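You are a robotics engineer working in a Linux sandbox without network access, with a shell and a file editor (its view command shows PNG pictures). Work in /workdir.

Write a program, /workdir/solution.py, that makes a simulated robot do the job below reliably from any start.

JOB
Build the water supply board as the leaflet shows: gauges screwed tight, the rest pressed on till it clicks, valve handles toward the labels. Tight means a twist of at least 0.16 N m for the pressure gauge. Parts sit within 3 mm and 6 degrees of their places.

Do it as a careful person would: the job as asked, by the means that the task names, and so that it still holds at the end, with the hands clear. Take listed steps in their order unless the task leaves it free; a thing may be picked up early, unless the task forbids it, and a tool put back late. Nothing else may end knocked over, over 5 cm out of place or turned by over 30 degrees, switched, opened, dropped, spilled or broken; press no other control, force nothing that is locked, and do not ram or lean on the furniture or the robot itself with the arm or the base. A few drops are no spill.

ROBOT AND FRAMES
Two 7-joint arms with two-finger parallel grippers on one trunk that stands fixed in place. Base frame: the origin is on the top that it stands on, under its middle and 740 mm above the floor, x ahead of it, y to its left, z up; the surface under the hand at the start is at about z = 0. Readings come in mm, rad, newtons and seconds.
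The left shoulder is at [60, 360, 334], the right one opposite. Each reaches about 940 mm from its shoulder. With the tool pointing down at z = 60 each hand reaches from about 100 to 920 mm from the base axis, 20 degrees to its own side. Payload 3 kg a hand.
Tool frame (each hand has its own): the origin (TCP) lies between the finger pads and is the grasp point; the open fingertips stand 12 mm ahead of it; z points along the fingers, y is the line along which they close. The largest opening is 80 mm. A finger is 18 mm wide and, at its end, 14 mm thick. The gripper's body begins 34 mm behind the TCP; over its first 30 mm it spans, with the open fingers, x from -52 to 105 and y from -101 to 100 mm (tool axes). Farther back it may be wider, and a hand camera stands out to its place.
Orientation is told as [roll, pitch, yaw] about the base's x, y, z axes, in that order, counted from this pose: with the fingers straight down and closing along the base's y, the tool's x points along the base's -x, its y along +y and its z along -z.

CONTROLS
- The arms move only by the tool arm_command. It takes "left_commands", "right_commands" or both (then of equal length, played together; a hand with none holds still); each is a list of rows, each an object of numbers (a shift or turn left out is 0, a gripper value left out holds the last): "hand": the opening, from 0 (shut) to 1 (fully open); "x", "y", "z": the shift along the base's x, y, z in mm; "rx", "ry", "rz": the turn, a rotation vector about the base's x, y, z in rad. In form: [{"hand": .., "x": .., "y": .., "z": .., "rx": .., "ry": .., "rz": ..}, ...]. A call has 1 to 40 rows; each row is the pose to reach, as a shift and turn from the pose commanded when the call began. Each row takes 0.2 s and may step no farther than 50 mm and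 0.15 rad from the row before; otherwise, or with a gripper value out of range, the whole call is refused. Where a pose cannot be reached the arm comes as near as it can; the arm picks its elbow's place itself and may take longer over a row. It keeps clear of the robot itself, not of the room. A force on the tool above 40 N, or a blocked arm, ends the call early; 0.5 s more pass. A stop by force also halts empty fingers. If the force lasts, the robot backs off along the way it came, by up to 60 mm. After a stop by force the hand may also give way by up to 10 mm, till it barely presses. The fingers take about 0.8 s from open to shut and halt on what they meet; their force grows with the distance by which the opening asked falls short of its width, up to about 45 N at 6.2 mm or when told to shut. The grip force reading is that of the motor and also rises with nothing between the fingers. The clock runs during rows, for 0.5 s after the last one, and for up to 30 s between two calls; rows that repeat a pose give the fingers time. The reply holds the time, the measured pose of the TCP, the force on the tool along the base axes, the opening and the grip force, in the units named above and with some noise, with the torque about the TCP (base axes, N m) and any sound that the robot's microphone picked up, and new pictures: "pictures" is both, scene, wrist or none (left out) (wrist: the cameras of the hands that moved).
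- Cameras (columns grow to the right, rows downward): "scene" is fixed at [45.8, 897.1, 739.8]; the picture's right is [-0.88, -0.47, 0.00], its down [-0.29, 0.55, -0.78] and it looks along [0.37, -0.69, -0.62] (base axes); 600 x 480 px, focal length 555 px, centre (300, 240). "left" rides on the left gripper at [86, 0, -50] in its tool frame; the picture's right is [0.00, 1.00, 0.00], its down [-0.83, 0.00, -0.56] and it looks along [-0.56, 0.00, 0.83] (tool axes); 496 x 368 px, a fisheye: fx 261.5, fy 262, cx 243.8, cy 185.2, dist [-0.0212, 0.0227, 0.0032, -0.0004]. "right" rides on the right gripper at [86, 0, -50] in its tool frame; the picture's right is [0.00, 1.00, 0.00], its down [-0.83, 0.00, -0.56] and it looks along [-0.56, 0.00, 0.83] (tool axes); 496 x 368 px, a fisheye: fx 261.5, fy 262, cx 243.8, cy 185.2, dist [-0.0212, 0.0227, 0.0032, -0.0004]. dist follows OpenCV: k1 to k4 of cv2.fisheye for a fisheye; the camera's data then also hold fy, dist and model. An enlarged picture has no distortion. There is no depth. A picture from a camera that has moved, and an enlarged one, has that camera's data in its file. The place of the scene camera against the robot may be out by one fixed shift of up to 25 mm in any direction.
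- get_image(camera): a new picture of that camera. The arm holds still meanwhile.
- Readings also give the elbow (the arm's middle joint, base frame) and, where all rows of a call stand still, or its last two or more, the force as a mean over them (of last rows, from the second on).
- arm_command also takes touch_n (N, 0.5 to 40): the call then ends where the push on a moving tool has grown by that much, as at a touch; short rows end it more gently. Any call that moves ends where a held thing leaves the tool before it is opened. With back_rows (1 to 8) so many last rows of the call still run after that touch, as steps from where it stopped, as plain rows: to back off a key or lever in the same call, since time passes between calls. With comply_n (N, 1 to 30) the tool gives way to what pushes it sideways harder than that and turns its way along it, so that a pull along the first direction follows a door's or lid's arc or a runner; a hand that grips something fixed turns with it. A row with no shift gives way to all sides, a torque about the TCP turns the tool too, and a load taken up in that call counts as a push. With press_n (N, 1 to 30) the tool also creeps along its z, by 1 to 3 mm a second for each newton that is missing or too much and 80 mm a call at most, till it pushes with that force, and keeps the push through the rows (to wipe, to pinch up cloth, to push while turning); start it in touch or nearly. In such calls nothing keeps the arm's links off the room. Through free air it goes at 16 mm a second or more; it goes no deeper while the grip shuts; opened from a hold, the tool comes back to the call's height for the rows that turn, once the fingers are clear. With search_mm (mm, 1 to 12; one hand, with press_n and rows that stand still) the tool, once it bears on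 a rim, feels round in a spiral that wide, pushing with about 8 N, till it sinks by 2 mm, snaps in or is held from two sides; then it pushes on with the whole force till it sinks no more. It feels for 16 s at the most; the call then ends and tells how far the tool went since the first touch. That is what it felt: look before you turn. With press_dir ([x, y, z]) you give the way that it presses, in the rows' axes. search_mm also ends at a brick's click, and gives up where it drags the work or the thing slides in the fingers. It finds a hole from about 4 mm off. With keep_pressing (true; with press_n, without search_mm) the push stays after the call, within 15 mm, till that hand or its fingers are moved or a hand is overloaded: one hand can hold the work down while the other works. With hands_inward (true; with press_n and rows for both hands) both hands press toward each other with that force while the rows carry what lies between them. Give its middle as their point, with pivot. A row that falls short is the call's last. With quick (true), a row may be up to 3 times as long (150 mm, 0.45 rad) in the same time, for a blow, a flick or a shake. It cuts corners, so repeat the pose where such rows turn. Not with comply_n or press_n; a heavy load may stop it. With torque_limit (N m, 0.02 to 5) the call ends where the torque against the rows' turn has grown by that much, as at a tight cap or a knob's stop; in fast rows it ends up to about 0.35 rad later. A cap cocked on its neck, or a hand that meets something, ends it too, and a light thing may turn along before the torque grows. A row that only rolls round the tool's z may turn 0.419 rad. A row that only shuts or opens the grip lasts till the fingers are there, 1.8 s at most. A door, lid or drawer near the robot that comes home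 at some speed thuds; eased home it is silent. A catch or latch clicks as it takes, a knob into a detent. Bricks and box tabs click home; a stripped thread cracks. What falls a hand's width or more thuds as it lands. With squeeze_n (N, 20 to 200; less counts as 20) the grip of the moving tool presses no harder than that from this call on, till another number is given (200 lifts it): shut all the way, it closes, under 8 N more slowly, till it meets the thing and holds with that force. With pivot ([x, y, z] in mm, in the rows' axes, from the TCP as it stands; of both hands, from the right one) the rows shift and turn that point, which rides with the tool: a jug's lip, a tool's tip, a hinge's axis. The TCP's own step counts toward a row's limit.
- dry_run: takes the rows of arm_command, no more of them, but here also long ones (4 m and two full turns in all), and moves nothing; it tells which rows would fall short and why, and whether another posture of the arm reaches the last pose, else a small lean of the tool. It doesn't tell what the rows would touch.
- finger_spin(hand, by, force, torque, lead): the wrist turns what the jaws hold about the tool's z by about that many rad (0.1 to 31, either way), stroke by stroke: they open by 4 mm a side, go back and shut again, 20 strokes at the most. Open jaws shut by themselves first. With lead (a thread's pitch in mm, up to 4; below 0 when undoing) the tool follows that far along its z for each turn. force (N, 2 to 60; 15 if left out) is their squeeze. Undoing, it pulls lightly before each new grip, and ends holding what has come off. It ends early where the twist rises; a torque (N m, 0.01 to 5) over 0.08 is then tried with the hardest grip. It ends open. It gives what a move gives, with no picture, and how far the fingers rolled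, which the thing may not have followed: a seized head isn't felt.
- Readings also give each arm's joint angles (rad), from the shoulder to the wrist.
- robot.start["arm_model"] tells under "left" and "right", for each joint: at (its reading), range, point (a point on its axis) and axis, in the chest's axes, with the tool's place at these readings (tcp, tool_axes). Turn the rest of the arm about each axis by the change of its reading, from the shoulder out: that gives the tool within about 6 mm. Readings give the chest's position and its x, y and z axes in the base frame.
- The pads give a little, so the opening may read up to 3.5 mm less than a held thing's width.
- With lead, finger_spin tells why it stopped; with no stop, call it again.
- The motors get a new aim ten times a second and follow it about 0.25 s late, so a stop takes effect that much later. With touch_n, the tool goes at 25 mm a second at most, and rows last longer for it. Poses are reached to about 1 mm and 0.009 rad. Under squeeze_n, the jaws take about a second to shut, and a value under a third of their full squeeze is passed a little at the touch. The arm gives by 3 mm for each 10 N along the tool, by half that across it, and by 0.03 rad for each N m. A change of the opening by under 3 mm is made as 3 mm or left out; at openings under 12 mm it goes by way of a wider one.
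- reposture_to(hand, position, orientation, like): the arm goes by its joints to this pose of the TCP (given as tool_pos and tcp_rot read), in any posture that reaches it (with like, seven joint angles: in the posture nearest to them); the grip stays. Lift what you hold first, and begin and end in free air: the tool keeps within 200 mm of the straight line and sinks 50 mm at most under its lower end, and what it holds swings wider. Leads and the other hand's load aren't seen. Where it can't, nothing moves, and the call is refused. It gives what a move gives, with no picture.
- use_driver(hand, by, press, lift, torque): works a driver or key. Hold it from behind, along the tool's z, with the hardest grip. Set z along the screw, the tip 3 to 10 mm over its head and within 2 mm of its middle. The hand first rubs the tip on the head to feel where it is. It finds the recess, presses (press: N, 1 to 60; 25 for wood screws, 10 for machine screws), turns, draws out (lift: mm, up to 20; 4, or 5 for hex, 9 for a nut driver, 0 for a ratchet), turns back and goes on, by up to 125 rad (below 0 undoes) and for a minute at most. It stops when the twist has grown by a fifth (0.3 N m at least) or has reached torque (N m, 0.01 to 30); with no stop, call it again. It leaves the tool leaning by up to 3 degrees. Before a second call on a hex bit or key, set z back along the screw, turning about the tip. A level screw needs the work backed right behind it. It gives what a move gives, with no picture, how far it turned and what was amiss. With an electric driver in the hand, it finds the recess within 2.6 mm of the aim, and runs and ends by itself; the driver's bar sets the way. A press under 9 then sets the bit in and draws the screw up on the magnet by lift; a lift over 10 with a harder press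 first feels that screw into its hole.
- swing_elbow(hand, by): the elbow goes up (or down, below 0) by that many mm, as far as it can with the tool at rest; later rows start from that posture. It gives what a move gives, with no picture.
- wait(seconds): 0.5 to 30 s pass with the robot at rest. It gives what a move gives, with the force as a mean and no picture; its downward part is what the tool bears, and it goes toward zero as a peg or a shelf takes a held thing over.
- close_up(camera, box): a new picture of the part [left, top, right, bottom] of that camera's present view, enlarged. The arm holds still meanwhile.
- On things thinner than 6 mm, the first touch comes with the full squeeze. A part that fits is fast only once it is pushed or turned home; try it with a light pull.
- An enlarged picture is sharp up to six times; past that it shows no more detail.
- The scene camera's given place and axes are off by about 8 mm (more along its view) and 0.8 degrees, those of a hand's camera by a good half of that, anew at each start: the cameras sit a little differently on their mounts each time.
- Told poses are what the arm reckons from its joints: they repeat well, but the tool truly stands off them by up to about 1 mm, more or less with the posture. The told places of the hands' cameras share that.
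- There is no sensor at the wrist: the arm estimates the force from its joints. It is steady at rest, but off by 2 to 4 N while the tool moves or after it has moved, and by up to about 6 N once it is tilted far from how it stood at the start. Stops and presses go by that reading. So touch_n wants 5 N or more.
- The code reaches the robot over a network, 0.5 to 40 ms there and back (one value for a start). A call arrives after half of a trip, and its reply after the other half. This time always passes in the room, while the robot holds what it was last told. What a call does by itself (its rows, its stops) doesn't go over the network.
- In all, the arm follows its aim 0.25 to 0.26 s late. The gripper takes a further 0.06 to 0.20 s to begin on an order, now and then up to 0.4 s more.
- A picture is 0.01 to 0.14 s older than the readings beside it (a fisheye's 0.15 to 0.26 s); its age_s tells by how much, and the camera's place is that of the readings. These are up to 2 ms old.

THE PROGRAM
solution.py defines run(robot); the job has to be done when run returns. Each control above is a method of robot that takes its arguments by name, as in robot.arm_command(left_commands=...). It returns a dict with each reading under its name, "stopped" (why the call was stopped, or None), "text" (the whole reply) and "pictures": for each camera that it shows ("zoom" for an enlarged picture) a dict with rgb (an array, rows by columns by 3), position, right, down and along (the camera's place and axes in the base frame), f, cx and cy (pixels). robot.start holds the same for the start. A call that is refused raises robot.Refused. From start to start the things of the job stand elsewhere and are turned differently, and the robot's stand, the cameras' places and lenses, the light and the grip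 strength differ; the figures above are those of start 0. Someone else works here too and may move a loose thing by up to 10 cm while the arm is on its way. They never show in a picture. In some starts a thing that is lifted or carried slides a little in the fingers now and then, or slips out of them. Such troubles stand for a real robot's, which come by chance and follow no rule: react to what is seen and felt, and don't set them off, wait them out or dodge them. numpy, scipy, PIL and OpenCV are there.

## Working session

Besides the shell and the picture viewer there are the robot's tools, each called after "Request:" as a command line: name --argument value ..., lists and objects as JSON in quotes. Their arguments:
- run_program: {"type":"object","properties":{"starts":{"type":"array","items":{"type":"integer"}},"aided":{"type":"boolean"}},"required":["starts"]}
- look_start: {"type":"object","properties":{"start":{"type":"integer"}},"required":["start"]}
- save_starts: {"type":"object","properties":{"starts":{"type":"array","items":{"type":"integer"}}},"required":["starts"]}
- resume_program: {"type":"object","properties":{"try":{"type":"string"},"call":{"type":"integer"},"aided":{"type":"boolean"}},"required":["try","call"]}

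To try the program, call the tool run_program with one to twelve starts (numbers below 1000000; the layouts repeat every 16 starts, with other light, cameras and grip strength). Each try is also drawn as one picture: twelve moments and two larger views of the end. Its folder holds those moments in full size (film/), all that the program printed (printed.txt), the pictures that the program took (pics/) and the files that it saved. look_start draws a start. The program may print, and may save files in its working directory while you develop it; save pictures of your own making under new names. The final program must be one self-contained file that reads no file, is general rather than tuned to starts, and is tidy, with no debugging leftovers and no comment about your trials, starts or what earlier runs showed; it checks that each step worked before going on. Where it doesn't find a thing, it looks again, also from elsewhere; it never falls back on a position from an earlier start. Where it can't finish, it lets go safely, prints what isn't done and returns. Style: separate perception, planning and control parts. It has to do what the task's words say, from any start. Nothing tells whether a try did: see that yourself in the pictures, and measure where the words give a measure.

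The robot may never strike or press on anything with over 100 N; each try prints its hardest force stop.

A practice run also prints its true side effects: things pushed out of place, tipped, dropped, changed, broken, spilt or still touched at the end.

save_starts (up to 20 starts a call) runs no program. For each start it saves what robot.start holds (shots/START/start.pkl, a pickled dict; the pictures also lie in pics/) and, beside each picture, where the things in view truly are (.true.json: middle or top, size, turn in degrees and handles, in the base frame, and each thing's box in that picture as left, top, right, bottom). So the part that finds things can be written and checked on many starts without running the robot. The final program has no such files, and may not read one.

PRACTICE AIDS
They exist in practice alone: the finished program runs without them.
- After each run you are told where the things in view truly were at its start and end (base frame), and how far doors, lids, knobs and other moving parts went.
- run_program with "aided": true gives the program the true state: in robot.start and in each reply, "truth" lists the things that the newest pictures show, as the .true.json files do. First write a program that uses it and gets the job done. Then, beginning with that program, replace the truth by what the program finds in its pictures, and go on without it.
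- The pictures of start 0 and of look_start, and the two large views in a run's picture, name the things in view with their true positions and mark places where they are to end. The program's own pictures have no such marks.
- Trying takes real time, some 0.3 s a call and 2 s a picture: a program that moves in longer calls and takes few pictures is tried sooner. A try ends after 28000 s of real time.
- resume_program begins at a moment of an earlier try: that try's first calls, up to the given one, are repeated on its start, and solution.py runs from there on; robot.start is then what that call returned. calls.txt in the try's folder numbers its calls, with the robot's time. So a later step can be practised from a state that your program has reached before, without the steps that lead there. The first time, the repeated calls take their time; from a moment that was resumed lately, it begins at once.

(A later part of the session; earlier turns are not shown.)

```bash
cd /workdir; cat src/60_job.py
```

```text
# ======================================================================================================
# The job
# ======================================================================================================

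class Crew:
    """The two arms at the bench: one works while the other keeps out of the way."""

    def __init__(self, robot):
        self.rig = Rig(robot)
        self.arms, self.bench = self.rig.arms, None

    def space(self, arm):
        other = self.arms[OTHER[arm.hand]]
        if self.bench is None:
            return Space(arm.hand, NOTHING, other.joints, floor=360)
        obstacles = self.bench.obstacles() + (other.part.body if other.load else NOTHING)
        space = Space(arm.hand, obstacles, other.joints, self.bench.lane())
        return space.carrying(arm.load, arm.grasp) if arm.load else space

    def travel(self, arm, posture):
        return arm.travel(self.space(arm), posture)

    def park(self, arm):
        while joint_distance(arm.joints, PARKED) > 0.2 and not self.travel(arm, PARKED):
            if not arm.step_back():
                raise Setback(f'the {arm.hand} arm found no way to its rest')
        arm.trail.clear()

    def use(self, hand):
        self.park(self.arms[OTHER[hand]])
        return self.arms[hand]

    def can_start(self, arm, way):
        """Brings an arm to the start of a way. Returns whether it is there and can follow the way."""
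        return self.travel(arm, way.posture) and arm.can_follow(way.poses[1:])

    def come_down(self, arm, ways):
        """Brings an arm over the end of the first way that it can follow. Returns that end, or None."""
        for way in itertools.islice(ways, 6):
            if self.can_start(arm, way):
                arm.way = way
                arm.move(way.poses[1])
                return way.poses[2]
        return None


class Scout:
    """Looks about, and keeps what is known of the bench up to date."""

    def __init__(self, crew):
        self.crew, self.pitches = crew, itertools.cycle((210, 210, 170))

    @property
    def bench(self):
        return self.crew.bench

    def scenery(self):
        return self.bench.furniture() if self.bench else NOTHING

    def aim(self, arm, points, distance, earlier=(), blockers=NOTHING, **limits):
        """Brings the arm's camera to where it sees the points. Returns whether it could."""
        other = self.crew.arms[OTHER[arm.hand]]
        blockers += self.scenery() + TRUNK + arm_body(other.hand, other.joints)
        posture = plan_look(self.crew.space(arm), arm.joints, points, distance, blockers,
                            [view.eye for view in earlier], **limits)
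        arm.open(80)
        return posture is not None and self.crew.travel(arm, posture)

    def get_bearings(self):
        """Finds the board, and learns from its labels how the cameras really sit."""
        for arm in self.crew.arms.values():
            arm.move(shift(z=max(0.0, 430 - arm.pose[2, 3])) @ arm.pose)
        for hand, (x, y) in itertools.product(HANDS, ((330, 0), (400, 200), (400, -200))):
            arm = self.crew.use(hand)
            if not self.aim(arm, np.array([(x, y, 0.0)]), 530, elevations=(72, 86)):
                continue
            board = find_board(arm.picture())
            if board is None:
                continue
            self.crew.bench = Bench(board)
            views = [view for hand in HANDS for view in self.view_labels(self.crew.use(hand))]
            self.bench.board, scores = calibrate(board, views)
            if np.median(scores) > 0.6:
                return
            self.crew.bench = None
        raise Setback('the board was not found')

    def view_labels(self, arm):
        side, views = SIDE[arm.hand], []
        for y, distance, azimuth in ((0, 400, 180), (110, 210, 180), (-100, 210, 180), (-100, 210, 270),
                                     (0, 400, 270), (110, 210, 90), (0, 380, 90), (0, 210, 30)):
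            centre = carry(self.bench.board, (-40, side * y, BOARD_TOP))
            if self.aim(arm, centre[None], distance, azimuths=[side * azimuth + k for k in (0, -20, 20)]):
                views.append(arm.close_up(centre, 0.62 * distance))
        return views

    def search(self, near=None):
        """Looks for the parts that are missing: near a point first, then all over the bench."""
        for around in ([] if near is None else [near]) + [None]:
            if any(map(self.bench.missing, KINDS_OF_PART)):
                self.survey(around)

    def survey(self, around):
        """Looks over the bench, or over all near a point, square by square and from two sides."""
        bench, pitch = self.bench, next(self.pitches)
        tiles = [Tile(centre + BOARD_TOP * UP, pitch / 2, bench.furniture() + TRUNK)
                 for centre in bench.grid(pitch, pitch / 2) if around is None or np.abs(centre - around)[:2].max() < 250]
        for hand in HANDS:
            for tile in sorted(tiles, key=lambda tile: -SIDE[hand] * tile.centre[1]):
                for _ in range(3 if SIDE[hand] * tile.centre[1] > -60 else 0):
                    if tile.is_seen() or not self.aim(self.crew.use(hand), tile.unseen(), 2 * pitch, tile.views,
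                                                      elevations=(62, 78)):
                        break
                    arm = self.crew.arms[hand]
                    sight = arm.sight(self.scenery())
                    for other in tiles:
                        if other is tile or other.gains_by(sight):
                            other.add(arm.close_up(other.centre, other.half + 60, self.scenery()))
        self.interpret([tile for tile in tiles if tile.views], around is None)

    def interpret(self, tiles, is_whole):
        """Brings the list of loose parts up to date from the tiles of a survey."""
        if not tiles:
            return
        bench = self.bench
        bench.loose = [part for part in bench.loose
                       if not (part.kind in FITTINGS and any(tile.holds(part.centre) for tile in tiles))]
        views = [view for tile in tiles for view in tile.views]
        centres = np.array([tile.centre for tile in tiles])
        middle = (centres.min(0) + centres.max(0)) / 2
        overview = Patch(middle, np.abs(centres - middle).max() + 200, 5, views, bench.things()).merge()
        if is_whole:
            found = find_pegboard(overview, views, BOARD_BASE.moved(bench.board) + bench.furniture())
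            bench.pegboard = NOTHING if found is None else PEGBOARD.moved(found)
        bench.loose += find_parts(overview, views, bench.things(), filter(bench.missing, HEADERS.values()))
        for tile in tiles:
            bench.loose += tile.parts(views, bench.things(), FITTINGS)

    def examine(self, part, hand):
        """Looks at a loose part and its neighbours from close by. Returns the part as it is now known."""
        bench, kind = self.bench, part.kind
        tile = Tile(part.centre, kind.radius + 45, NOTHING)
        standing = sum((other.body for other in bench.fitted.values()), NOTHING)
        for hand, distance in itertools.product((hand, OTHER[hand]), (210, 210, 310)):
            if len(tile.views) < 2:
                arm = self.crew.use(hand)
                if self.aim(arm, carry(part.pose, kind.samples), distance + kind.radius, tile.views, standing):
                    tile.add(arm.close_up(tile.centre, tile.half + 45, self.scenery()))
        if not tile.views:
            return part
        kinds = FITTINGS if kind in FITTINGS else [kind]
        bench.loose = [other for other in bench.loose if not (other.kind in kinds and tile.holds(other.centre))]
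        found = tile.parts(tile.views, bench.things(), kinds)
        bench.loose += found
        alike = [other for other in found if other.kind is kind]
        if not alike:
            raise Setback(f'the {kind.name} is no longer where it was', part.centre)
        return min(alike, key=lambda other: np.linalg.norm(other.centre - part.centre))

    def recheck(self, arm, part):
        """Takes a last look at a loose part from just over it."""
        view = arm.close_up(part.centre, part.kind.radius + 15, self.scenery())
        T, score = fit_pose(part.kind.body, part.pose, [view], self.bench.things([part]).near(part.centre, 200),
                            (3, 3, 0.3, 0.001, 0.001, 0.1), (4, 3, 2, 1.2))
        if score < 0.25:
            raise Setback(f'the {part.kind.name} has moved', part.centre)
        part.pose = T

    def check_grip(self, arm, *helpers):
        """Sees how the part really lies in a hand. Returns that hand's view of it."""
        part = arm.part
        views = [each.close_up(part.centre, part.kind.radius + 25) for each in (arm, *helpers)]
        T, score = fit_held(part, arm.pose, views, self.bench.things().near(part.centre, 100))
        if score > 0.25:
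            arm.grasp = replace(arm.grasp, local=inverse(T) @ arm.pose)
        return views[0], score > 0.25

    def sight_seat(self, arm, place):
        """The pose that the held part is to get, as the hand's camera sees it from just over the place."""
        view, is_sure = self.check_grip(arm)
        if not is_sure:
            raise Setback(f'the {place.kind.name} sits badly in the {arm.hand} hand')
        bench = self.bench
        header = bench.fitted.get(HEADER_PLACES[place.row])
        if header:
            marks, others = header.body.near(bench.seat(place)[:3, 3], 15), bench.things([header])
        else:
            marks, others = BOARD_LABELS.moved(bench.board), BOARD_BASE.moved(bench.board)
        error, score = fit_pose(marks, np.eye(4), [view], others + arm.part.body,
                                (1.5, 1.5, 0.01, 1e-4, 1e-4, 0.003), (3, 2, 1.2))
        seat = (error if score > 0.25 else np.eye(4)) @ bench.seat(place)
        if place.kind.is_round:
            seat = seat @ turn(UP, heading((inverse(seat) @ arm.part.pose)[:3, 0]))
        return seat

    def inspect(self, arm, place, seat):
        """How far a part stands over its seat and is turned from it, or None if it isn't there."""
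        part = Part(place.kind, seat)
        view = arm.close_up(part.centre, part.kind.radius + 15)
        others = self.bench.things([self.bench.fitted[place]]).near(part.centre, 200)
        T, score = fit_pose(part.kind.body, seat, [view], others,
                            (0.3, 0.3, 5, 1e-4, 1e-4, 1e-4 if part.kind.is_round else 0.2), (8, 5, 3, 2, 1.2))
        move, rotation = difference(seat, T)
        return (move[2], rotation[2]) if score > 0.25 else None


class Handler:
    """Picks parts up, passes them from hand to hand and puts them down."""

    def __init__(self, crew, scout):
        self.crew, self.scout, self.bench, self.tried = crew, scout, crew.bench, []

    def picks(self, part, finals=None):
        """Ways to pick a part up: those first that haven't been tried."""
        spare = []
        for pick in plan_picks(part, self.bench.obstacles([part]), finals):
            times = sum(map(pick.resembles, self.tried))
            if times == 0:
                yield pick
            elif times == 1:
                spare.append(pick)
        yield from spare

    def fetch(self, place):
        """Gets a part for the place into a hand, held so that it can be fitted. Returns that arm."""
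        finals = seating_grasps(self.bench, place)
        for _ in range(5):
            part = self.scout.examine(*self.choose(place.kind, finals))
            arm = self.pick_up(self.picks(part, finals))
            if arm:
                return arm if arm.grasp.upright else self.hand_over(arm, finals[OTHER[arm.hand]])
            self.make_room(part)
        raise Setback(f'no {place.kind.name} could be gripped')

    def choose(self, kind, finals):
        """The part to take next, and the hand to look at it with. Those near the board go while there is room."""
        finished = self.bench.finished()

        def rank(part):
            failures = sum(np.linalg.norm(pick.part.centre - part.centre) < 25 for pick in self.tried)
            return failures, finished.distance(part.centre, 2000)

        parts = sorted((part for part in self.bench.loose if part.kind is kind), key=rank)
        if not parts:
            raise Setback(f'no {kind.name} was found')
        pick = next((pick for part in parts for pick in self.picks(part, finals)), None)
        return (pick.part, pick.hand) if pick else (parts[0], nearer_hand(parts[0].centre))

    def pick_up(self, picks):
        """Lifts a part in the first of these ways that an arm can follow. Returns that arm, or None."""
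        for pick in itertools.islice(picks, 6):
            self.tried.append(pick)
            arm, part = self.crew.use(pick.hand), pick.part
            arm.open(pick.grasp.opening)
            if self.crew.come_down(arm, [pick.way]) is not None:
                self.scout.recheck(arm, part)
                arm.move(above(pick.grasp.tool(part), 38))
                arm.take(part.kind, pick.grasp, pick.grasp.tool(part))
                self.bench.loose.remove(part)
                arm.leave()
                return arm
        return None

    def hand_over(self, giver, finals):
        """Passes the part to the other hand, which takes it from above. Returns that arm."""
        crew, taker = self.crew, self.crew.arms[OTHER[giver.hand]]
        taker.open(finals[0].opening)
        for meeting in itertools.islice(plan_meetings(self.bench, giver.hand, giver.grasp, finals, giver.joints), 8):
            if crew.can_start(giver, meeting.giving) and crew.can_start(taker, meeting.taking):
                break
            crew.park(taker)
        else:
            raise Setback('the hands found no way to meet')
        grasp, stand_off = meeting.grasp, taker.pose
        try:
            taker.move(taker.pose @ shift(z=20))
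            self.scout.check_grip(giver, taker)
            if not taking_grasps([grasp], giver.grasp, 0.3):
                raise Setback(f'the {giver.load.name} has shifted too far to be passed on')
            taker.move(giver.part.pose @ grasp.local @ shift(z=-38))
            taker.take(giver.load, grasp, giver.part.pose @ grasp.local)
        except Setback:
            taker.move(taker.pose @ shift(z=-min(40.0, taker.short_of(stand_off))), stand_off)
            raise
        try:
            giver.open(giver.grasp.opening)
        finally:
            giver.move(giver.pose @ STAND_OFF)
        crew.park(giver)
        return taker

    def put_down(self, arm):
        """Lays the held part on a free spot from where it can be taken well."""
        bench, kind = self.bench, arm.load
        self.crew.use(arm.hand)
        self.scout.check_grip(arm)
        finals = seating_grasps(bench, next(p for p in PLACES if p.kind is kind and p not in bench.fitted))
        ways = plan_put_downs(bench, self.crew.space(arm), kind, arm.grasp, arm.pose[:3, 3], finals)
        T = self.crew.come_down(arm, ways)
        if T is None:
            raise Setback(f'there was no room to put the {kind.name} down')
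        arm.feel(shift(z=-8) @ T, 6)
        bench.loose.append(arm.part)
        arm.open(arm.grasp.opening)
        arm.leave()

    def make_room(self, part):
        """Moves a part that can't be taken as it lies to a free spot, or else one of its neighbours."""
        for other in sorted(self.bench.loose, key=lambda other: np.linalg.norm(other.centre - part.centre)):
            if other.body.distance(part.centre, 200) < 130 and any(self.picks(other)):
                arm = self.pick_up(self.picks(part if other is part else self.examined(other)))
                if arm:
                    return self.put_down(arm)
                break
        raise Setback(f'the {part.kind.name} could not be gripped', part.centre)

    def examined(self, part):
        return self.scout.examine(part, nearer_hand(part.centre))

    def clear_board(self):
        """Moves aside the fittings that would be in the way, or out of reach, once the board is full."""
        for _ in range(8):
            part = next((part for part in self.bench.loose
                         if gets_shut_in(self.bench, part) and any(self.picks(part))), None)
            if part is None:
                return
            part = self.examined(part)
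            if gets_shut_in(self.bench, part):
                self.make_room(part)


class Fitter:
    """Fits the parts, and makes good what goes wrong."""

    def __init__(self, crew, scout):
        self.crew, self.scout, self.bench = crew, scout, crew.bench
        self.handler, self.done = Handler(crew, scout), set()

    def build(self):
        for step in STEPS:
            self.persist(self.handler.clear_board, 3)
            for place in step:
                if place.kind not in FITTINGS or HEADER_PLACES[place.row] in self.done:
                    self.persist(lambda: self.fit(place), 8)

    def persist(self, task, attempts):
        """Tries a task again after each setback, once the hands are free and all parts are accounted for."""
        trouble = None
        for _ in range(attempts):
            try:
                self.free_hands()
                if trouble:
                    self.scout.search(trouble.where)
                return task()
            except Setback as setback:
                print(f'Setback: {setback}.')
                trouble = setback

    def free_hands(self):
        for arm in self.crew.arms.values():
            arm.leave()
        for arm in self.crew.arms.values():
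            if arm.load:
                self.handler.put_down(arm)

    def fit(self, place):
        if place in self.bench.fitted:
            return
        arm = self.handler.fetch(place)
        ways = plan_seatings(self.bench, self.crew.space(arm), arm.grasp, place, arm.joints)
        if self.crew.come_down(arm, sorted(ways, key=lambda way: way.cost)) is None:
            raise Setback(f'the {arm.hand} arm could not bring the {place.name} to its place')
        clicks = self.crew.rig.clicks
        seat = self.set_on(arm, place)
        self.bench.fitted[place] = Part(place.kind, seat)
        is_fast = self.screw_in(arm, seat) if place.kind is GAUGE else self.push_home(arm, place, seat, clicks)
        arm.move(shift(z=seat[2, 3] + place.kind.upright[0][2] + 45 - arm.pose[2, 3]) @ arm.pose)
        found = self.scout.inspect(arm, place, seat)
        if found is None and not is_fast:
            del self.bench.fitted[place]
            raise Setback(f'the {place.name} did not stay in its place', seat[:3, 3])
        if is_fast and (found is None or (abs(found[0]) < 3 and abs(found[1]) < 6 * DEG)):
            self.done.add(place)
        arm.leave()

    def set_on(self, arm, place):
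        """Lines the held part up with its place, and lowers it onto it. Returns its seat."""
        depth = place.rim - place.seat[2, 3]
        for _ in range(3):
            for _ in range(3):
                seat = self.scout.sight_seat(arm, place)
                move, rotation = difference(above(seat @ arm.grasp.local), arm.pose)
                arm.move(above(seat @ arm.grasp.local))
                if np.linalg.norm(move) < 3 and np.linalg.norm(rotation) < 2 * DEG:
                    break
            T = seat @ arm.grasp.local
            arm.move(shift(z=depth + 8) @ T)
            arm.feel(shift(z=-2) @ T)
            if place.kind is GAUGE:
                return seat
            if arm.pose[2, 3] - T[2, 3] > depth - 6:
                arm.press(12, 1, search_mm=5)
                arm.ease()
                arm.feel(shift(z=T[2, 3] - 2 - arm.pose[2, 3]) @ arm.pose)
            if arm.pose[2, 3] - T[2, 3] < 7:
                return seat
            arm.move(shift(z=T[2, 3] + 45 - arm.pose[2, 3]) @ arm.pose)
        raise Setback(f'the {place.name} would not go on')

    def push_home(self, arm, place, seat, clicks):
        """Presses a part till it clicks: in the grip, then with the fingertips. Returns whether it did."""
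        rig, kind, opening = self.crew.rig, place.kind, arm.grasp.opening
        if rig.clicks == clicks:
            arm.press(22, 2)
        arm.ease()
        arm.open(opening)
        if rig.clicks == clicks:
            top = pose(carry(seat, (*kind.upright[0][:2], kind.height + FINGERTIP)), arm.pose[:3, :3])
            arm.move(shift(z=10) @ top)
            arm.shut()
            arm.feel(shift(z=-3) @ top)
            for depth in (0, 3, 5, 7, 9):
                if rig.clicks == clicks:
                    arm.press(30, 2)
                    if depth:
                        arm.shove(depth)
                    arm.ease()
            arm.move(shift(z=10) @ top)
            arm.open(opening)
        return rig.clicks > clicks

    def screw_in(self, arm, seat):
        """Screws a gauge that stands in its port tight. Returns whether it got so."""
        arm.press(8, 1.6)
        arm.ease()
        height = arm.part.pose[2, 3] + GAUGE.upright[0][2]
        arm.open(arm.grasp.opening)
        arm.move(pose((*seat[:2, 3], height), axes_from(-UP, arm.pose[:3, 0])))
        arm.shut()
        arm.press(8, 1.6)
        return arm.screw(GAUGE_TORQUE)


def run(robot):
    done = set()
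    crew = Crew(robot)
    try:
        scout = Scout(crew)
        scout.get_bearings()
        scout.search()
        fitter = Fitter(crew, scout)
        done = fitter.done
        fitter.build()
        fitter.persist(lambda: [crew.park(arm) for arm in crew.arms.values()], 3)
    except Setback as setback:
        print(f'Gave up: {setback}.')
    left = [place.name for place in PLACES if place not in done]
    print(f'Not done: {", ".join(left)}.' if left else 'The water supply board is built.')
```

```bash
cd /workdir; cat src/30_vision.py
```

```text
# ======================================================================================================
# Perception: pictures, colours and the fitting of models
# ======================================================================================================

@dataclass
class Calibration:
    """What is learnt about a camera: its true pose within the told one, and its colour cast."""
    offset: np.ndarray = field(default_factory=lambda: np.zeros(6))
    cast: np.ndarray = field(default_factory=lambda: np.zeros(3))


class View:
    """A picture together with the camera that took it, and the robot as it then stood in the way."""

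    def __init__(self, picture, calibration, cover=NOTHING):
        self.rgb = np.ascontiguousarray(picture['rgb'])
        self.calibration, self.cover = calibration, cover
        u, _, vt = np.linalg.svd(np.array([picture['right'], picture['down'], picture['along']], float).T)
        self.told = pose(picture['position'], u @ vt)
        self.focal = np.array([picture['f'], picture.get('fy', picture['f'])], float)
        self.middle = np.array([picture['cx'], picture['cy']], float) - 0.5
        self.lens = picture.get('dist') if picture.get('model') == 'fisheye' else None
        self.size = np.array(self.rgb.shape[1::-1])
        self.level = np.log(np.median(self.rgb[::4, ::4, 1]) + 6.0)
        self.update()

    def update(self):
        self.frame = self.told @ nudge(self.calibration.offset)
        self.eye = self.frame[:3, 3]

    def project(self, points):
        q = (points - self.eye) @ self.frame[:3, :3]
        if self.lens is None:
            return q[..., :2] / np.maximum(q[..., 2:], 1e-3) * self.focal + self.middle
        angle = np.minimum(np.arctan2(np.linalg.norm(q[..., :2], axis=-1), q[..., 2]), 1.6)
        radius = angle * np.polyval([*self.lens[::-1], 1], angle ** 2)
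        return unit(q[..., :2]) * radius[..., None] * self.focal + self.middle

    def shows(self, points, border=2):
        uv = self.project(points)
        return ((uv >= border) & (uv <= self.size - 1 - border)).all(-1)

    def hides(self, points):
        return self.cover.blocks(self.eye, points)

    def grain(self, point):
        """The size of a pixel at that point."""
        return np.linalg.norm(point - self.eye) / self.focal[0]

    def sample(self, points, blur=0.0):
        """The colours at a two-dimensional array of points, blurred by so many pixels."""
        uv = self.project(points).astype(np.float32)
        rgb = cv2.GaussianBlur(self.rgb, (0, 0), blur) if blur > 0.5 else self.rgb
        return cv2.remap(rgb, uv[..., 0], uv[..., 1], cv2.INTER_LINEAR, borderMode=cv2.BORDER_REPLICATE)

    def colours(self, points, blur=0.0):
        return classify(self.sample(points, blur), self.calibration.cast, self.level)


def classify(rgb, cast, level):
    """How much each pixel looks like each material, from 0 to 1."""
    logs = np.log(rgb + np.float32(6)) - cast.astype(np.float32)
    red, yellow = logs[..., 0] - logs[..., 1], logs[..., 1] - logs[..., 2]
    light = logs[..., 1] - np.float32(level)
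    glare = ramp(rgb[..., 0].astype(np.float32), 235, 252)
    plain = ramp(np.hypot(red, yellow), 0.45, 0.2)
    brass = ramp(yellow - red + 0.15 * glare, 0.18, 0.42) * ramp(yellow + 0.3 * glare, 0.3, 0.5)
    return {'brass': brass,
            'bore': np.maximum(brass, ramp(light, -0.4, -1.0)),
            'copper': ramp(red, 0.3, 0.45) * ramp(yellow, 0.12, 0.3) * ramp(yellow - red, 0.35, 0.15),
            'red': ramp(red - 0.8 * yellow, 0.2, 0.5),
            'blue': ramp(-red - yellow, 0.25, 0.55),
            'wood': ramp(red + yellow, 0.15, 0.35) * ramp(red + yellow, 0.95, 0.7),
            'black': ramp(light, 0.0, -0.9) * plain,
            'white': ramp(light, -0.1, 0.5) * plain,
            'paper': ramp(red + yellow, 0.42, 0.12)}


def outlines(body, eye, project):
    """The solids from far to near, boards first, each with the corners on its outline and their projections."""
    found = []
    depth = np.linalg.norm(body.centres - eye, axis=1) + [1e4 * (s.colour == 'wood') for s in body.solids]
    for k in np.argsort(-depth):
        solid = body.solids[k]
        flat = project(solid.corners)
        hull = cv2.convexHull(flat.astype(np.float32), returnPoints=False)[:, 0]
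        found.append((solid, solid.corners[hull], flat[hull]))
    return found


def outline_points(body, others, view, spacing):
    """Points on the visible colour edges of a body: place, outward direction, colours inside and outside."""
    ahead = body.centres.mean(0) - view.eye
    axes = axes_from(ahead, view.frame[:3, 0])

    def project(points):
        q = (points - view.eye) @ axes
        return q[:, :2] / np.maximum(q[:, 2:], 1.0) * np.linalg.norm(ahead)

    drawn = outlines(body + others, view.eye, project)
    own = {id(solid) for solid in body.solids}
    points, outward, owner = [], [], []
    for k, (solid, corners, flat) in enumerate(drawn):
        if id(solid) in own and solid.colour != 'grey':
            run = np.cumsum(np.linalg.norm(np.roll(flat, -1, 0) - flat, axis=1))
            marks = np.arange(spacing / 2, run[-1], spacing)
            side = np.searchsorted(run, marks)
            part = (run[side] - marks) / np.diff(run, prepend=0)[side]
            start, end = corners[side], corners[(side + 1) % len(corners)]
            points.append(end + (start - end) * part[:, None])
            outward.append(unit(np.cross(end - start, points[-1] - view.eye)))
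            owner += [k] * len(marks)
    points, outward, owner = np.concatenate(points), np.concatenate(outward), np.array(owner)
    probes = project(np.concatenate([points - 0.2 * outward, points + 0.7 * outward]))
    front = np.full(len(probes), -1)
    for k, (_, _, flat) in enumerate(drawn):
        sides = np.roll(flat, -1, 0) - flat
        normals = np.stack([sides[:, 1], -sides[:, 0]], 1)
        front[(probes @ normals.T <= (normals * flat).sum(1)).all(1)] = k
    inner, outer = front.reshape(2, -1)
    names = np.array([solid.colour for solid, _, _ in drawn] + [''])
    keep = (inner <= owner) & (outer < owner) & (names[outer] != names[owner]) & view.shows(points, 4)
    keep &= ~view.hides(points)
    return points[keep], outward[keep], names[owner[keep]], names[outer[keep]]


@dataclass
class Edges:
    """Outline points of a model, and where a picture shows the matching edges."""
    view: View
    points: np.ndarray
    pixels: np.ndarray
    normals: np.ndarray
    strength: np.ndarray
    noise: float

    def misfit(self, motion):
        """How far each point lies from its edge once the model has made this motion."""
        return ((self.view.project(carry(motion, self.points)) - self.pixels) * self.normals).sum(1)


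def find_edges(body, others, view, span, spacing):
    """Looks for the edge of each outline point within span of it."""
    grain = view.grain(body.centres.mean(0))
    points, outward, inside, outside = outline_points(body, others, view, max(spacing, 1.5 * grain))
    if len(points) < 6:
        return None
    step, width = max(0.5 * grain, span / 12), 4
    count = int(np.ceil(span / step)) + 1
    offsets = np.arange(0.5 - count - width, count + width) * step
    seen = view.colours(points[:, None] + outward[:, None] * offsets[:, None], max(0.6, 0.6 * step / grain))
    profile = np.zeros((len(points), len(offsets)), np.float32)
    for colour, likeness in seen.items():
        profile[inside == colour] += likeness[inside == colour]
        profile[outside == colour] -= likeness[outside == colour]
    profile[np.isin(outside, list(seen))] /= 2
    kernel = np.array([[0.15, 0.25, 0.3, 0.3, -0.3, -0.3, -0.25, -0.15]], np.float32)
    drop = cv2.filter2D(profile, -1, kernel)[:, width:width + 2 * count + 1]
    places = np.arange(-count, count + 1) * step
    best = np.argmax((drop * (1 - 0.3 * (places / places[-1]) ** 2))[:, 1:-1], 1) + 1
    before, peak, after = (drop[np.arange(len(best)), best + k] for k in (-1, 0, 1))
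    between = np.clip(0.5 * (after - before) / np.maximum(2 * peak - before - after, 1e-3), -1, 1)
    edge = points + outward * (places[best] + between * step)[:, None]
    along = np.cross(outward, unit(points - view.eye))
    pixels = view.project(edge)
    tangent, across = view.project(edge + along) - pixels, view.project(edge + outward) - pixels
    normals = np.stack([tangent[:, 1], -tangent[:, 0]], 1)
    normals /= (normals * across).sum(1, keepdims=True)
    return Edges(view, points, pixels, normals, np.clip(peak, 0, 1), np.hypot(0.3, 0.5 * grain))


def solve(misfit, weights, scale, start, spread, rounds=3):
    """Robust Gauss-Newton steps from start; spread says how far each unknown is expected from zero."""
    x, deltas = start.copy(), np.diag(np.minimum(spread, 1.0) * 1e-3)
    slope = np.stack([(misfit(x + d) - misfit(x)) / d.sum() for d in deltas], 1)
    for _ in range(rounds):
        residual = misfit(x)
        w = weights / (1 + (residual / scale) ** 2)
        x -= np.linalg.solve(slope.T * w @ slope + np.diag(spread ** -2.0),
                             slope.T @ (w * residual) + x / spread ** 2)
    return x


def edge_weights(edges, span):
    """The weight of each edge, and the misfit at which it counts half."""
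    weights = np.concatenate([ramp(e.strength, 0.1, 0.6) / e.noise ** 2 / 6 for e in edges])
    scale = np.concatenate([np.full(len(e.points), max(e.noise, span / 4)) for e in edges])
    return weights, scale


def agreement(edges, motion):
    """The share of the outline that the picture confirms."""
    close = ramp(np.abs(edges.misfit(motion)), 3 * edges.noise + 0.3, edges.noise + 0.3)
    return float(np.mean(close * ramp(edges.strength, 0.1, 0.4)))


def fit_pose(body, T, views, others, spread, spans=(6, 4, 2.5, 1.5), axes=None):
    """Fits a body to the edges in the views, starting at pose T.

    spread is the leeway along and about the given axes (else the base's), about the body's middle.
    Several views may each be a little off, as the arms are. Returns the pose and how well the views agree.
    """
    pivot = pose(carry(T, body.centres.mean(0)), axes)
    local = inverse(pivot) @ T
    spacing = max(1.5, np.ptp(body.corners(), axis=0).max() / 60)
    spread = np.r_[spread, np.full(2 * len(views), 0.3 if len(views) > 1 else 0.001)]

    def placed(x, k):
        return pose(views[k].frame[:3, :2] @ x[6 + 2 * k:8 + 2 * k]) @ pivot @ nudge(x) @ local

    x, score = np.zeros(len(spread)), 0.0
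    for span in spans:
        found = {k: find_edges(body.moved(placed(x, k)), others, view, span, spacing) for k, view in enumerate(views)}
        edges = {k: e for k, e in found.items() if e}
        if not edges:
            break
        back = {k: inverse(placed(x, k)) for k in edges}
        x = solve(lambda y: np.concatenate([e.misfit(placed(y, k) @ back[k]) for k, e in edges.items()]),
                  *edge_weights(edges.values(), span), x, spread)
        score = np.average([agreement(e, placed(x, k) @ back[k]) for k, e in edges.items()],
                           weights=[len(e.points) for e in edges.values()])
    return pivot @ nudge(x) @ local, score


class Plan:
    """A square of a level plane, as a grid on which pictures and models are compared."""

    def __init__(self, centre, half, step):
        self.centre, self.step, self.count = np.asarray(centre, float), step, int(np.ceil(half / step))
        ticks = np.arange(-self.count, self.count + 1) * step
        self.points = self.centre + np.stack([*np.meshgrid(ticks, ticks), np.zeros((len(ticks),) * 2)], -1)

    def cell(self, points, eye):
        """Where the rays from the eye through the points meet the grid, in cells from its middle."""
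        rays = points - eye
        hits = eye[:2] + rays[..., :2] * (self.centre[2] - eye[2]) / np.minimum(rays[..., 2:], -1.0)
        return (hits - self.centre[:2]) / self.step

    def draw(self, body, eye, palette, count=None):
        """A picture of a body on the grid, with a channel for each colour of the palette."""
        count = self.count if count is None else count
        canvas = np.zeros((2 * count + 1, 2 * count + 1, len(palette)), np.uint8)
        for solid, _, flat in outlines(body, eye, lambda points: self.cell(points, eye)):
            paint = [1 if solid.colour == colour or colour == 'any' else 0 for colour in palette]
            cv2.fillConvexPoly(canvas, np.round(np.clip(flat + count, -2000, 2000) * 16).astype(np.int32),
                               paint, shift=4)
        return canvas

    def colours(self, view):
        return view.colours(self.points, 0.4 * self.step / view.grain(self.centre))
```

```bash
cd /workdir; cat src/35_perception.py; cat dev/hooks.py dev/r1.py dev/t_j1.py dev/t_g1.py dev/t_g2.py; grep -E "^start|put at" my/g[ab].txt | cut -c1-220
```

```text
# ======================================================================================================
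# Perception: finding the board and the parts
# ======================================================================================================

WOOD = np.array([0.19, 0.0, -0.26])
BARE_WOOD = np.stack(np.meshgrid(np.linspace(-30, -5, 12), np.linspace(-160, 160, 60), [BOARD_TOP]), -1)[:, :, 0]


def match(body, turns, plan, evidence, palette, heights=(0.0,)):
    """Tries a body in each orientation all over the plan.

    evidence holds, for each view, its eye and a picture on the plan that speaks for (above zero) or against
    each colour of the palette. heights are those tried for the body's lowest point.
    Returns (score, pose) for each orientation, best first; the score is an area.
    """
    corners = body.corners()
    middle = (corners.min(0) + corners.max(0)) / 2
    count = int(1.35 * np.linalg.norm(corners - middle, axis=1).max() / plan.step) + 2
    padded = [cv2.copyMakeBorder(e, *[count] * 4, cv2.BORDER_CONSTANT) for _, e in evidence]
    lookups, found = {}, []
    for orientation in turns:
        rest = round((carry(orientation, middle)[2] - carry(orientation, corners)[:, 2].min()) / 2) * 2
        centred = orientation @ pose(-middle)
        placed = body.moved(pose(plan.centre) @ centred)
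        maps = [cv2.matchTemplate(picture, plan.draw(placed, eye, palette, count).astype(np.float32), cv2.TM_CCORR)
                for (eye, _), picture in zip(evidence, padded)]
        best = (-np.inf, None)
        for height in heights:
            z = rest + height
            if z not in lookups:
                places = plan.points * (1, 1, 0) + z * UP
                lookups[z] = places, [(plan.cell(places, eye) + plan.count).astype(np.float32) for eye, _ in evidence]
            places, cells = lookups[z]
            total = sum(cv2.remap(m, c, None, cv2.INTER_LINEAR) for m, c in zip(maps, cells))
            _, score, _, (column, row) = cv2.minMaxLoc(total)
            score *= plan.step ** 2 / len(maps) * (1 - 0.001 * height)
            if score > best[0]:
                best = (score, pose(places[row, column]) @ centred)
        found.append(best)
    return sorted(found, key=lambda entry: -entry[0])


def find_board(view):
    """The rough pose of the board from its wood and its coloured labels, or None."""
    plan = Plan((330, 0, BOARD_TOP), 420, 4)
    seen, palette = plan.colours(view), ('wood', 'red', 'blue')
    evidence = np.stack([seen['wood'] - 0.5, 6 * seen['red'], 6 * seen['blue'] + seen['paper']], -1)
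    evidence = (evidence * view.shows(plan.points)[..., None]).astype(np.float32)
    turns = [turn(UP, yaw) for yaw in np.arange(-60, 61, 2) * DEG]
    score, T = match(BOARD_BASE + BOARD_LABELS, turns, plan, [(view.eye, evidence)], palette)[0]
    return shift(z=-T[2, 3]) @ T if score > 20000 else None


def calibrate(board, views):
    """Finds the board's pose and each camera's true pose and colour cast from views of the labels.

    Returns the pose and how well each view agrees with it.
    """
    cameras = list({id(view.calibration): view.calibration for view in views}.values())
    for camera in cameras:
        wood = [np.log(view.sample(carry(board, BARE_WOOD), 1.0) + 6.0).reshape(-1, 3)
                for view in views if view.calibration is camera]
        logs = np.concatenate(wood)
        camera.cast = np.median(logs - logs[:, 1:2], axis=0) - WOOD

    def placed(x):
        for camera, offset in zip(cameras, x[4:].reshape(-1, 6)):
            camera.offset = offset.copy()
        for view in views:
            view.update()
        return board @ pose(x[:3]) @ turn(UP, x[3])

    def misfit(x):
        motion = placed(x) @ back
        return np.concatenate([e.misfit(motion) for e in edges])

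    spread = np.array([20, 20, 0.3, 0.1] + [5, 5, 10, 0.01, 0.01, 0.01] * len(cameras))
    x = np.r_[np.zeros(4), np.concatenate([camera.offset for camera in cameras])]
    for span in (16, 13, 9, 6, 4, 3, 2, 1.5):
        back = inverse(placed(x))
        found = [find_edges(BOARD_LABELS.moved(placed(x)), BOARD_BASE.moved(placed(x)), view, span, 4)
                 for view in views]
        edges = [e for e in found if e]
        x = solve(misfit, *edge_weights(edges, span), x, spread)
    board = placed(x)
    return board, [agreement(e, board @ back) if e else 0.0 for e in found]


PART_COLOURS = ('brass', 'bore', 'copper', 'red', 'blue', 'black', 'white', 'wood')
DOUBT = 0.4


class Patch:
    """What some views show of a square of the bench, less what the known things account for."""

    def __init__(self, centre, half, step, views, known):
        self.plan, self.eyes = Plan(centre, half, step), [view.eye for view in views]
        self.evidence = []
        for view in views:
            open_to_view = view.shows(self.plan.points)
            if open_to_view.any():
                open_to_view[open_to_view] = ~view.hides(self.plan.points[open_to_view])
            self.evidence.append({colour: (likeness - np.float32(DOUBT)) * open_to_view
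                                  for colour, likeness in self.plan.colours(view).items() if colour in PART_COLOURS})
        self.discount(known)

    def merge(self):
        """Lays the views together, as if all were seen from straight above."""
        stacks = {colour: np.array([evidence[colour] for evidence in self.evidence]) for colour in PART_COLOURS}
        self.evidence = [{colour: (stack.sum(0) / (stack != 0).sum(0).clip(1, None)).astype(np.float32)
                          for colour, stack in stacks.items()}]
        self.eyes = [self.plan.centre + 1e5 * UP]
        return self

    def masks(self, body):
        for eye, evidence in zip(self.eyes, self.evidence):
            yield cv2.dilate(self.plan.draw(body, eye, ('any',)), np.ones((3, 3), np.uint8)) > 0, evidence

    def discount(self, body):
        near = body.near(self.plan.centre, 1.5 * self.plan.count * self.plan.step + 40)
        for mask, evidence in self.masks(Body(s for s in near.solids if s.colour != 'wood')):
            for picture in evidence.values():
                picture[mask] = 0

    def forget(self, body, colours):
        for mask, evidence in self.masks(body):
            for colour in colours:
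                evidence[colour][mask] = -DOUBT

    def amount(self, colour):
        """The largest area of a colour that any view shows."""
        return max((evidence[colour] > 0).sum() for evidence in self.evidence) * self.plan.step ** 2

    def search(self, kind, turns):
        """The best score and pose for a kind of part in each of these orientations, best first."""
        pictures = [(eye, np.stack([evidence[c] * weight for c, weight in kind.colours.items()], -1))
                    for eye, evidence in zip(self.eyes, self.evidence)]
        return match(kind.body, turns, self.plan, pictures, tuple(kind.colours), (0, 5, 10, 16))

    def confirms(self, part):
        """Whether a part's colours show where they should: one of them plainly, and all but white, which may lie
        in the shade, a little."""
        palette = tuple(part.kind.colours)
        counts, sums = np.full(len(palette), 1e-3), np.zeros(len(palette))
        for eye, evidence in zip(self.eyes, self.evidence):
            pictures = np.stack([evidence[colour] for colour in palette], -1)
            masks = self.plan.draw(part.body, eye, palette) * (pictures != 0)
            counts += masks.sum((0, 1))
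            sums += (masks * (pictures + DOUBT)).sum((0, 1))
        shares = {colour: total / count for colour, total, count in zip(palette, sums, counts)
                  if count * self.plan.step ** 2 > 100 * len(self.eyes)}
        part.dbg = {k: round(v, 2) for k, v in shares.items()}
        return (max(shares.get('brass', 0), shares.get('white', 0)) > 0.5
                and all(share > 0.22 for colour, share in shares.items() if colour not in ('white', 'copper')))


def settle(part, known):
    """Sets a part down on the bench or the wood under it; one that is round is turned to have its x on top."""
    corners = part.body.corners()
    gaps = corners[:, 2].copy()
    for solid in known.solids:
        if solid.colour == 'wood':
            over = (np.abs(carry(inverse(solid.frame), corners)) < solid.half - 3)[:, :2].all(1)
            gaps[over] = np.minimum(gaps, corners[:, 2] - solid.corners[:, 2].max())[over]
    if abs(gaps.min()) < 7:
        part.pose = shift(z=-gaps.min()) @ part.pose
    if part.kind.is_round:
        part.pose = part.pose @ turn(UP, heading(part.pose[2]))
    return part


def refine(part, views, known):
    """Finds how a part rests near where it is thought to be. Returns None if the views don't bear it out."""
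    kind = part.kind
    patch = Patch(part.centre, 1.2 * kind.radius + 10, max(1.2, kind.radius / 60), views, known)
    near = known.near(part.centre, kind.radius + 30)
    ranked = patch.search(kind, [pose(axes=part.pose[:3, :3]) @ lean for lean in kind.leans] or kind.rests)
    if ranked[0][0] <= 0:
        return None
    fits = [fit_pose(kind.body, T, views, near, (6, 6, 3, 0.001, 0.001, 0.3))
            for score, T in ranked[:6] if score > 0.6 * ranked[0][0]]
    score, T = ranked[0]
    for _ in range(6):
        better = patch.search(kind, [pose(axes=T[:3, :3]) @ turn(axis, side * 6 / kind.radius)
                                     for axis in np.eye(3)[:2 if kind.is_round else 3] for side in (1, -1)])[0]
        if better[0] < 1.01 * score:
            break
        score, T = better
    starts = [T, max(fits, key=lambda fit: fit[1])[0]]
    leaning = [fit_pose(kind.body, start, views, near, (6, 6, 4, 0.2, 0.2, 0.2)) for start in starts]
    part = Part(kind, *max(fits + [(T, agreed - 0.06) for T, agreed in leaning], key=lambda fit: fit[1]))
    ok = patch.confirms(part)
    if DEBUG: print('     refine', kind.name, part.centre.round(), round(tilt_of(part.pose)), round(part.certainty, 2), part.dbg, ok)
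    return settle(part, near) if part.certainty > 0.3 and ok else None


DEBUG = False


def clear_views(body, views, count=3):
    """The few views that together show a body best."""
    points = body.centres
    merits = np.array([(view.shows(points) & ~view.hides(points)) * unit(view.eye - points)[:, 2] ** 3
                       / view.grain(points.mean(0)) for view in views])
    sights = unit(np.array([view.eye for view in views]) - points.mean(0))
    need, chosen = np.ones(len(points)), []
    while len(chosen) < count and (merits @ need).max() > 0:
        best = np.argmax(merits @ need)
        need[merits[best] > 0] /= 3
        merits[sights @ sights[best] > np.cos(12 * DEG)] /= 10
        merits[best] = 0
        chosen.append(views[best])
    return chosen


def find_parts(patch, views, known, kinds):
    """The parts of these kinds that a patch shows."""
    found = []
    for kind in kinds:
        last = np.inf
        for _ in range(6):
            if any(patch.amount(colour) < 50 for colour in kind.colours if colour in ROW_X):
                break
            score, T = patch.search(kind, kind.rests)[0]
            if DEBUG: print('   rough', kind.name, round(score), carry(T, kind.middle).round(), round(tilt_of(T)))
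            if score < kind.least_score or np.isclose(score, last):
                break
            rough, last = Part(kind, T), score
            best = clear_views(rough.body, views, 5 if kind in HEADERS.values() else 3)
            part = refine(rough, best, known) if best else None
            if part:
                known += part.body
                found.append(part)
            elif kind is not STOP:
                patch.forget(rough.body, set(kind.colours) - {'brass'})
                continue
            patch.discount((part or rough).body)
    return found


def find_pegboard(patch, views, known):
    """The pose of the pegboard, from its wood, or None."""
    seen = patch.evidence[0]
    evidence = (np.maximum(seen['wood'], seen['brass'] / 2) * (known.distance(patch.plan.points) > 3))[..., None]
    turns = [turn(UP, yaw) for yaw in np.arange(-90, 90, 4) * DEG]
    score, T = match(PEGBOARD_PLATE, turns, patch.plan, [(patch.eyes[0], evidence)], ('wood',))[0]
    if score < 8000:
        return None
    return fit_pose(PEGBOARD_PLATE, shift(z=-T[2, 3]) @ T, clear_views(PEGBOARD.moved(T), views, 5), known,
                    (10, 10, 0.01, 1e-4, 1e-4, 0.1), (10, 6, 4, 3))[0]


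def fit_held(part, tool, views, others):
    """The pose of a held part, which lies centred between the pads, and how well the views agree."""
    closing = tool[:3, 1]
    axes = np.roll(axes_from(closing, part.pose[:3, 2] + 0.01 * tool[:3, 2]), -1, axis=1)
    spin = 0.001 if part.kind.is_round else 0.2
    fits = [fit_pose(part.kind.body, part.pose, views, others, (4, 1.5, 5, 0.002, swing, spin), spans, axes)
            for swing, spans in ((0.002, (7, 5, 3, 2, 1.2)), (0.2, (12, 8, 5, 3, 2, 1.2)))]
    return fits[1] if fits[1][1] > fits[0][1] + 0.05 else fits[0]


class Tile:
    """A square of the bench and the enlarged pictures taken of it."""

    def __init__(self, centre, half, furniture):
        self.centre, self.half, self.views = centre, half, []
        points = Plan(centre, half - 10, (half - 10) / 2.999).points.reshape(-1, 3)
        self.points = points[furniture.distance(points) > 12]
        self.times_seen = np.zeros(len(self.points))

    def holds(self, point, border=0):
        return np.abs(point - self.centre)[:2].max() < self.half + border

    def unseen(self):
        return self.points[self.times_seen < 2]

    def is_seen(self):
        return len(self.unseen()) <= 2

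    def gains_by(self, view):
        """Whether an enlargement of this view would add much."""
        sight, points = view.eye - self.centre, self.unseen()
        if self.is_seen() or unit(sight)[2] < np.sin(52 * DEG) or not view.shows(self.centre, 70):
            return False
        return (all(angle_between(sight, other.eye - self.centre) > 22 * DEG for other in self.views)
                and np.mean(view.shows(points) & ~view.hides(points)) > 0.8)

    def add(self, view):
        self.views.append(view)
        self.times_seen += view.shows(self.points) & ~view.hides(self.points)

    def parts(self, views, known, kinds):
        """The parts of these kinds that lie in the square. The views, which may be others', serve to pose them."""
        patch = Patch(self.centre, self.half + 45, 2.5, self.views[:4], known)
        return [part for part in find_parts(patch, views, known, kinds) if self.holds(part.centre, 10)]


# ---- development hooks ----
import pickle as _pk, time as _tm
np.set_printoptions(precision=1,suppress=True,linewidth=200)
_LOG=[]; _T0=_tm.time(); _TRUTH={}
_call=Rig.call
def _logged(self,control,**a):
    try: r=_call(self,control,**a)
    except Setback as e:
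        print('   [refused]',str(e)[:230]); raise
    if control in('get_image','close_up'):
        pic=list(r['pictures'].values())[0]
        _LOG.append(dict(pic=pic,cam=a['camera'],tag=control,state={k:v for k,v in self.readings.items() if k.startswith(('left_','right_'))},truth=r.get('truth')))
        pic['index']=len(_LOG)-1
    else:
        odd=[f'{k}: {str(v)[:150]}' for k,v in r.items() if 'short' in k or 'reach' in k or k=='heard' or (k=='stopped' and v and 'touch' not in v)]
        if odd: print('   [%s]'%control,*odd)
    return r
Rig.call=_logged
_vinit=View.__init__
def _vi(self,picture,*a,**k):
    _vinit(self,picture,*a,**k); self.index=picture.get('index')
View.__init__=_vi
def _say(*a): print('%5.0f'%(_tm.time()-_T0),*a,flush=True)
def run(robot):
    crew=Crew(robot); sc=Scout(crew); sc.get_bearings(); n=len(_LOG)
    _say(crew.bench.board[:3,3],round(heading(crew.bench.board[:3,0])/DEG,2),[a.calibration.offset*[1,1,1,57.3,57.3,57.3] for a in crew.arms.values()],n)
    sc.interpret=lambda *a:None
    sc.survey()
    _say(len(_LOG)-n,[len(t.unseen()) for t in sc.tiles],crew.rig.readings['time_s'])
    _pk.dump(dict(log=_LOG,n=n,board=crew.bench.board,cal={h:(a.calibration.offset,a.calibration.cast) for h,a in crew.arms.items()},wide=[],tiles=[(t.centre,[v.index for v in t.views]) for t in sc.tiles]),open('log.pkl','wb'))
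# the whole job's decisions, offline, with ideal arms
import sys; argv=sys.argv; __name__='x'
exec(open('/workdir/dev/t_g1.py').read())
class FArm:
    def __init__(s,h): s.hand=h; s.load=None; s.joints=HOME; s.pose=np.eye(4)
    def leave(s): pass
    def open(s,w): s.load=None
    def feel(s,T,f): s.pose=shift(z=8)@T; print('        put at',s.part.centre.round())
    part=Arm.part
class FCrew:
    def __init__(s,bench): s.bench=bench; s.arms={h:FArm(h) for h in HANDS}
    def use(s,h): return s.arms[h]
    def space(s,arm): return Space(arm.hand,s.bench.obstacles(),PARKED,s.bench.lane()).carrying(arm.load,arm.grasp)
    def come_down(s,arm,ways):
        w=next(iter(ways),None); return w and w.poses[2]
class FScout:
    def examine(s,p,h): return p
    def check_grip(s,*a): pass
    def search(s,*a): pass
def pick_up(self,picks):
    pk=next(picks,None)
    if not pk: return None
    self.tried.append(pk); arm=self.crew.arms[pk.hand]; arm.load,arm.grasp=pk.part.kind,replace(pk.grasp,skew=0,spare=12); arm.pose=pk.way.poses[0]; arm.joints=pk.way.posture
    self.bench.loose.remove(pk.part); print('     pick',pk.part.kind.name,pk.part.centre.round().astype(int)[:2],gdesc(pk)); return arm
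def hand_over(self,giver,finals):
    mt=next(plan_meetings(self.bench,giver.hand,giver.grasp,finals,giver.joints),None)
    if not mt: raise Setback('no meeting')
    t=self.crew.arms[OTHER[giver.hand]]; t.load,t.grasp=giver.load,mt.grasp; giver.load=None; t.joints=mt.taking.posture; return t
def fit(self,place):
    arm=self.handler.fetch(place); ways=list(plan_seatings(self.bench,self.crew.space(arm),arm.grasp,place,arm.joints))
    if not ways: raise Setback('no seating')
    w=min(ways,key=lambda w:w.cost); print(f'  {place.name} {arm.hand} cost {w.cost:.1f} t {time.process_time()-T0:.0f}',flush=True)
    arm.load=None; self.bench.fitted[place]=Part(place.kind,self.bench.seat(place)); self.done.add(place)
Handler.pick_up=pick_up; Handler.hand_over=hand_over; Fitter.fit=fit
_p=Fitter.persist; Fitter.persist=lambda s,t,n:_p(s,t,min(n,2))
for s in map(int,argv[1:]):
    bench=bench_of(s); print('start',s,bench.board[:2,3].round()); T0=time.process_time()
    bench.loose=[p for p in bench.loose if not (s==2 and np.linalg.norm(p.centre[:2]-(313,50))<5)]
    f=Fitter(FCrew(bench),FScout()); f.build(); print('start',s,'done',len(f.done),'t',round(time.process_time()-T0),flush=True)
exec(open('/workdir/dev/lib.py').read()); exec(open('/workdir/dev/sv.py').read())
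BYNAME={k.name:k for k in KINDS.values()}
def bench_of(s):
    import os
    f=f'my/board{s}.pkl'
    if not os.path.exists(f): pickle.dump(load_survey(s)[0].board,open(f,'wb'))
    bench=Bench(pickle.load(open(f,'rb'))); inv=pickle.load(open(f'my/inv{s}.pkl','rb')); bench.pegboard=PEGBOARD.moved(inv[-1][1])
    bench.loose=[Part(BYNAME[n],T) for n,T in inv[:-1]]; return bench
def gdesc(p):
    g=p.grasp; T=p.way.poses[-1]; e=(p.way.poses[0]-p.way.poses[1])[:3,3].round().astype(int).tolist()
    return f"{p.hand[0]} {'UP' if g.upright else 'side'} w{g.width:.0f}+{g.spare:.0f} at{g.local[:3,3].round().astype(int).tolist()} tilt{angle_between(T[:3,2],-UP)/DEG:.0f} m{g.merit:.1f}"+(' SKEW' if g.skew else '')+(f' e{e}' if e!=[0,0,65] else '')
if __name__=='__main__':
  for s in map(int,sys.argv[1:]):
    bench=bench_of(s); print('start',s,bench.board[:2,3].round()); T0=time.process_time()
    for place in PLACES:
            t0=time.process_time(); finals=seating_grasps(bench,place); t1=time.process_time()
            cands=sorted([p for p in bench.loose if p.kind is place.kind],key=lambda p:bench.finished().distance(p.centre[None],500)[0])
            for part in cands:
                pk=next(plan_picks(part,bench.obstacles([part]),finals),None)
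                if pk: break
                a=next(plan_picks(part,bench.obstacles([part])),None)
                print('    ! no pick',part.kind.name,part.centre.round(),round(tilt_of(part.pose)),'any:',a and gdesc(a))
            t2=time.process_time(); m=''
            bench.loose.remove(part)
            if pk and not pk.grasp.upright:
                mt=next(plan_meetings(bench,pk.hand,pk.grasp,finals[OTHER[pk.hand]],pk.way.posture),None)
                m='! NO MEETING' if mt is None else f"meet{mt.giving.poses[0][:3,3].round().astype(int).tolist()} x{abs(pk.grasp.local[:3,1]@mt.grasp.local[:3,1]):.2f} m{mt.grasp.merit:.1f}"
            print(f"  {place.kind.name:11s} {len(finals['left']):2d}/{len(finals['right']):2d}",part.centre.round().astype(int)[:2],gdesc(pk) if pk else '! NONE',m,f'{t1-t0:.1f} {t2-t1:.1f} {time.process_time()-t2:.1f}',flush=True)
            bench.fitted[place]=Part(place.kind,bench.seat(place))
import sys; argv=sys.argv; __name__='x'
exec(open('/workdir/dev/t_g1.py').read())
from collections import Counter
def why(space,T,opening,obs):
    for k,P in enumerate((T,above(T))):
        o=postures(space.hand,P,144)
        if not len(o): return f'ik{k}'
        if space.room(o,False).max()<MARGIN: return f'room{k}'
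    if not space.reach([above(T),T],HOME,False): return 'cost'
    return 'ok' if plan_way_down(space,T,opening,obs) else 'entry'
def diag(s,xy,skews=((0,),(-20,20),(-35,35))):
    bench=bench_of(s); part=min(bench.loose,key=lambda p:np.linalg.norm(p.centre[:2]-xy)); obs=bench.obstacles([part])
    U=upright_grasps(part.kind); print(s,part.kind.name,xy,'axis',part.pose[:3,2].round(2),'near',sorted(int(np.linalg.norm(p.centre-part.centre)) for p in bench.loose)[1:3])
    for sk in skews:
        G=list(free_grasps(part,obs+TRUNK,np.array(sk)*DEG)); S=[g for g in G[:200] if g.upright or taking_grasps(U,g)]
        print('   ',sk,'free',len(G),'serve',len(S),end=' ')
        for h in HANDS:
            sp=Space(h,obs); print(h[0],dict(Counter(why(sp.carrying(part.kind,g),g.tool(part),g.opening,obs+TRUNK) for g in (S or G)[:25])),end=' ')
        print(flush=True)
        if S: break
if len(argv)>1:
    for a in argv[1:]: s,x,y=map(int,a.split(',')); diag(s,(x,y))
my/ga.txt:start 0 [330.  -5.]
my/ga.txt:        put at [632. 499.  23.]
my/ga.txt:        put at [321. 545.  22.]
my/ga.txt:start 0 done 11 t 104
my/ga.txt:start 2 [ 280. -155.]
my/ga.txt:        put at [ -40. -705.   32.]
my/ga.txt:        put at [ 315. -475.   12.]
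my/ga.txt:start 2 done 4 t 140
my/ga.txt:start 4 [ 329. -105.]
my/ga.txt:        put at [322. 445.  15.]
my/ga.txt:start 4 done 12 t 77
my/ga.txt:start 6 [ 330. -105.]
my/ga.txt:        put at [ 321. -426.   12.]
my/ga.txt:start 6 done 12 t 90
my/ga.txt:start 8 [330.  45.]
my/ga.txt:        put at [632. 504.  15.]
my/ga.txt:        put at [ 365. -275.   22.]
my/ga.txt:start 8 done 9 t 246
my/ga.txt:start 10 [ 280. -155.]
my/gb.txt:start 1 [ 330. -104.]
my/gb.txt:        put at [ 586. -517.   14.]
my/gb.txt:        put at [322. 446.  23.]
my/gb.txt:start 1 done 12 t 115
my/gb.txt:start 3 [ 330. -105.]
my/gb.txt:        put at [674. 309.  22.]
my/gb.txt:start 3 done 12 t 75
my/gb.txt:start 5 [330.  95.]
my/gb.txt:        put at [676. 507.  12.]
my/gb.txt:        put at [ 320. -226.   22.]
my/gb.txt:start 5 done 12 t 482
my/gb.txt:start 7 [330.  -5.]
```

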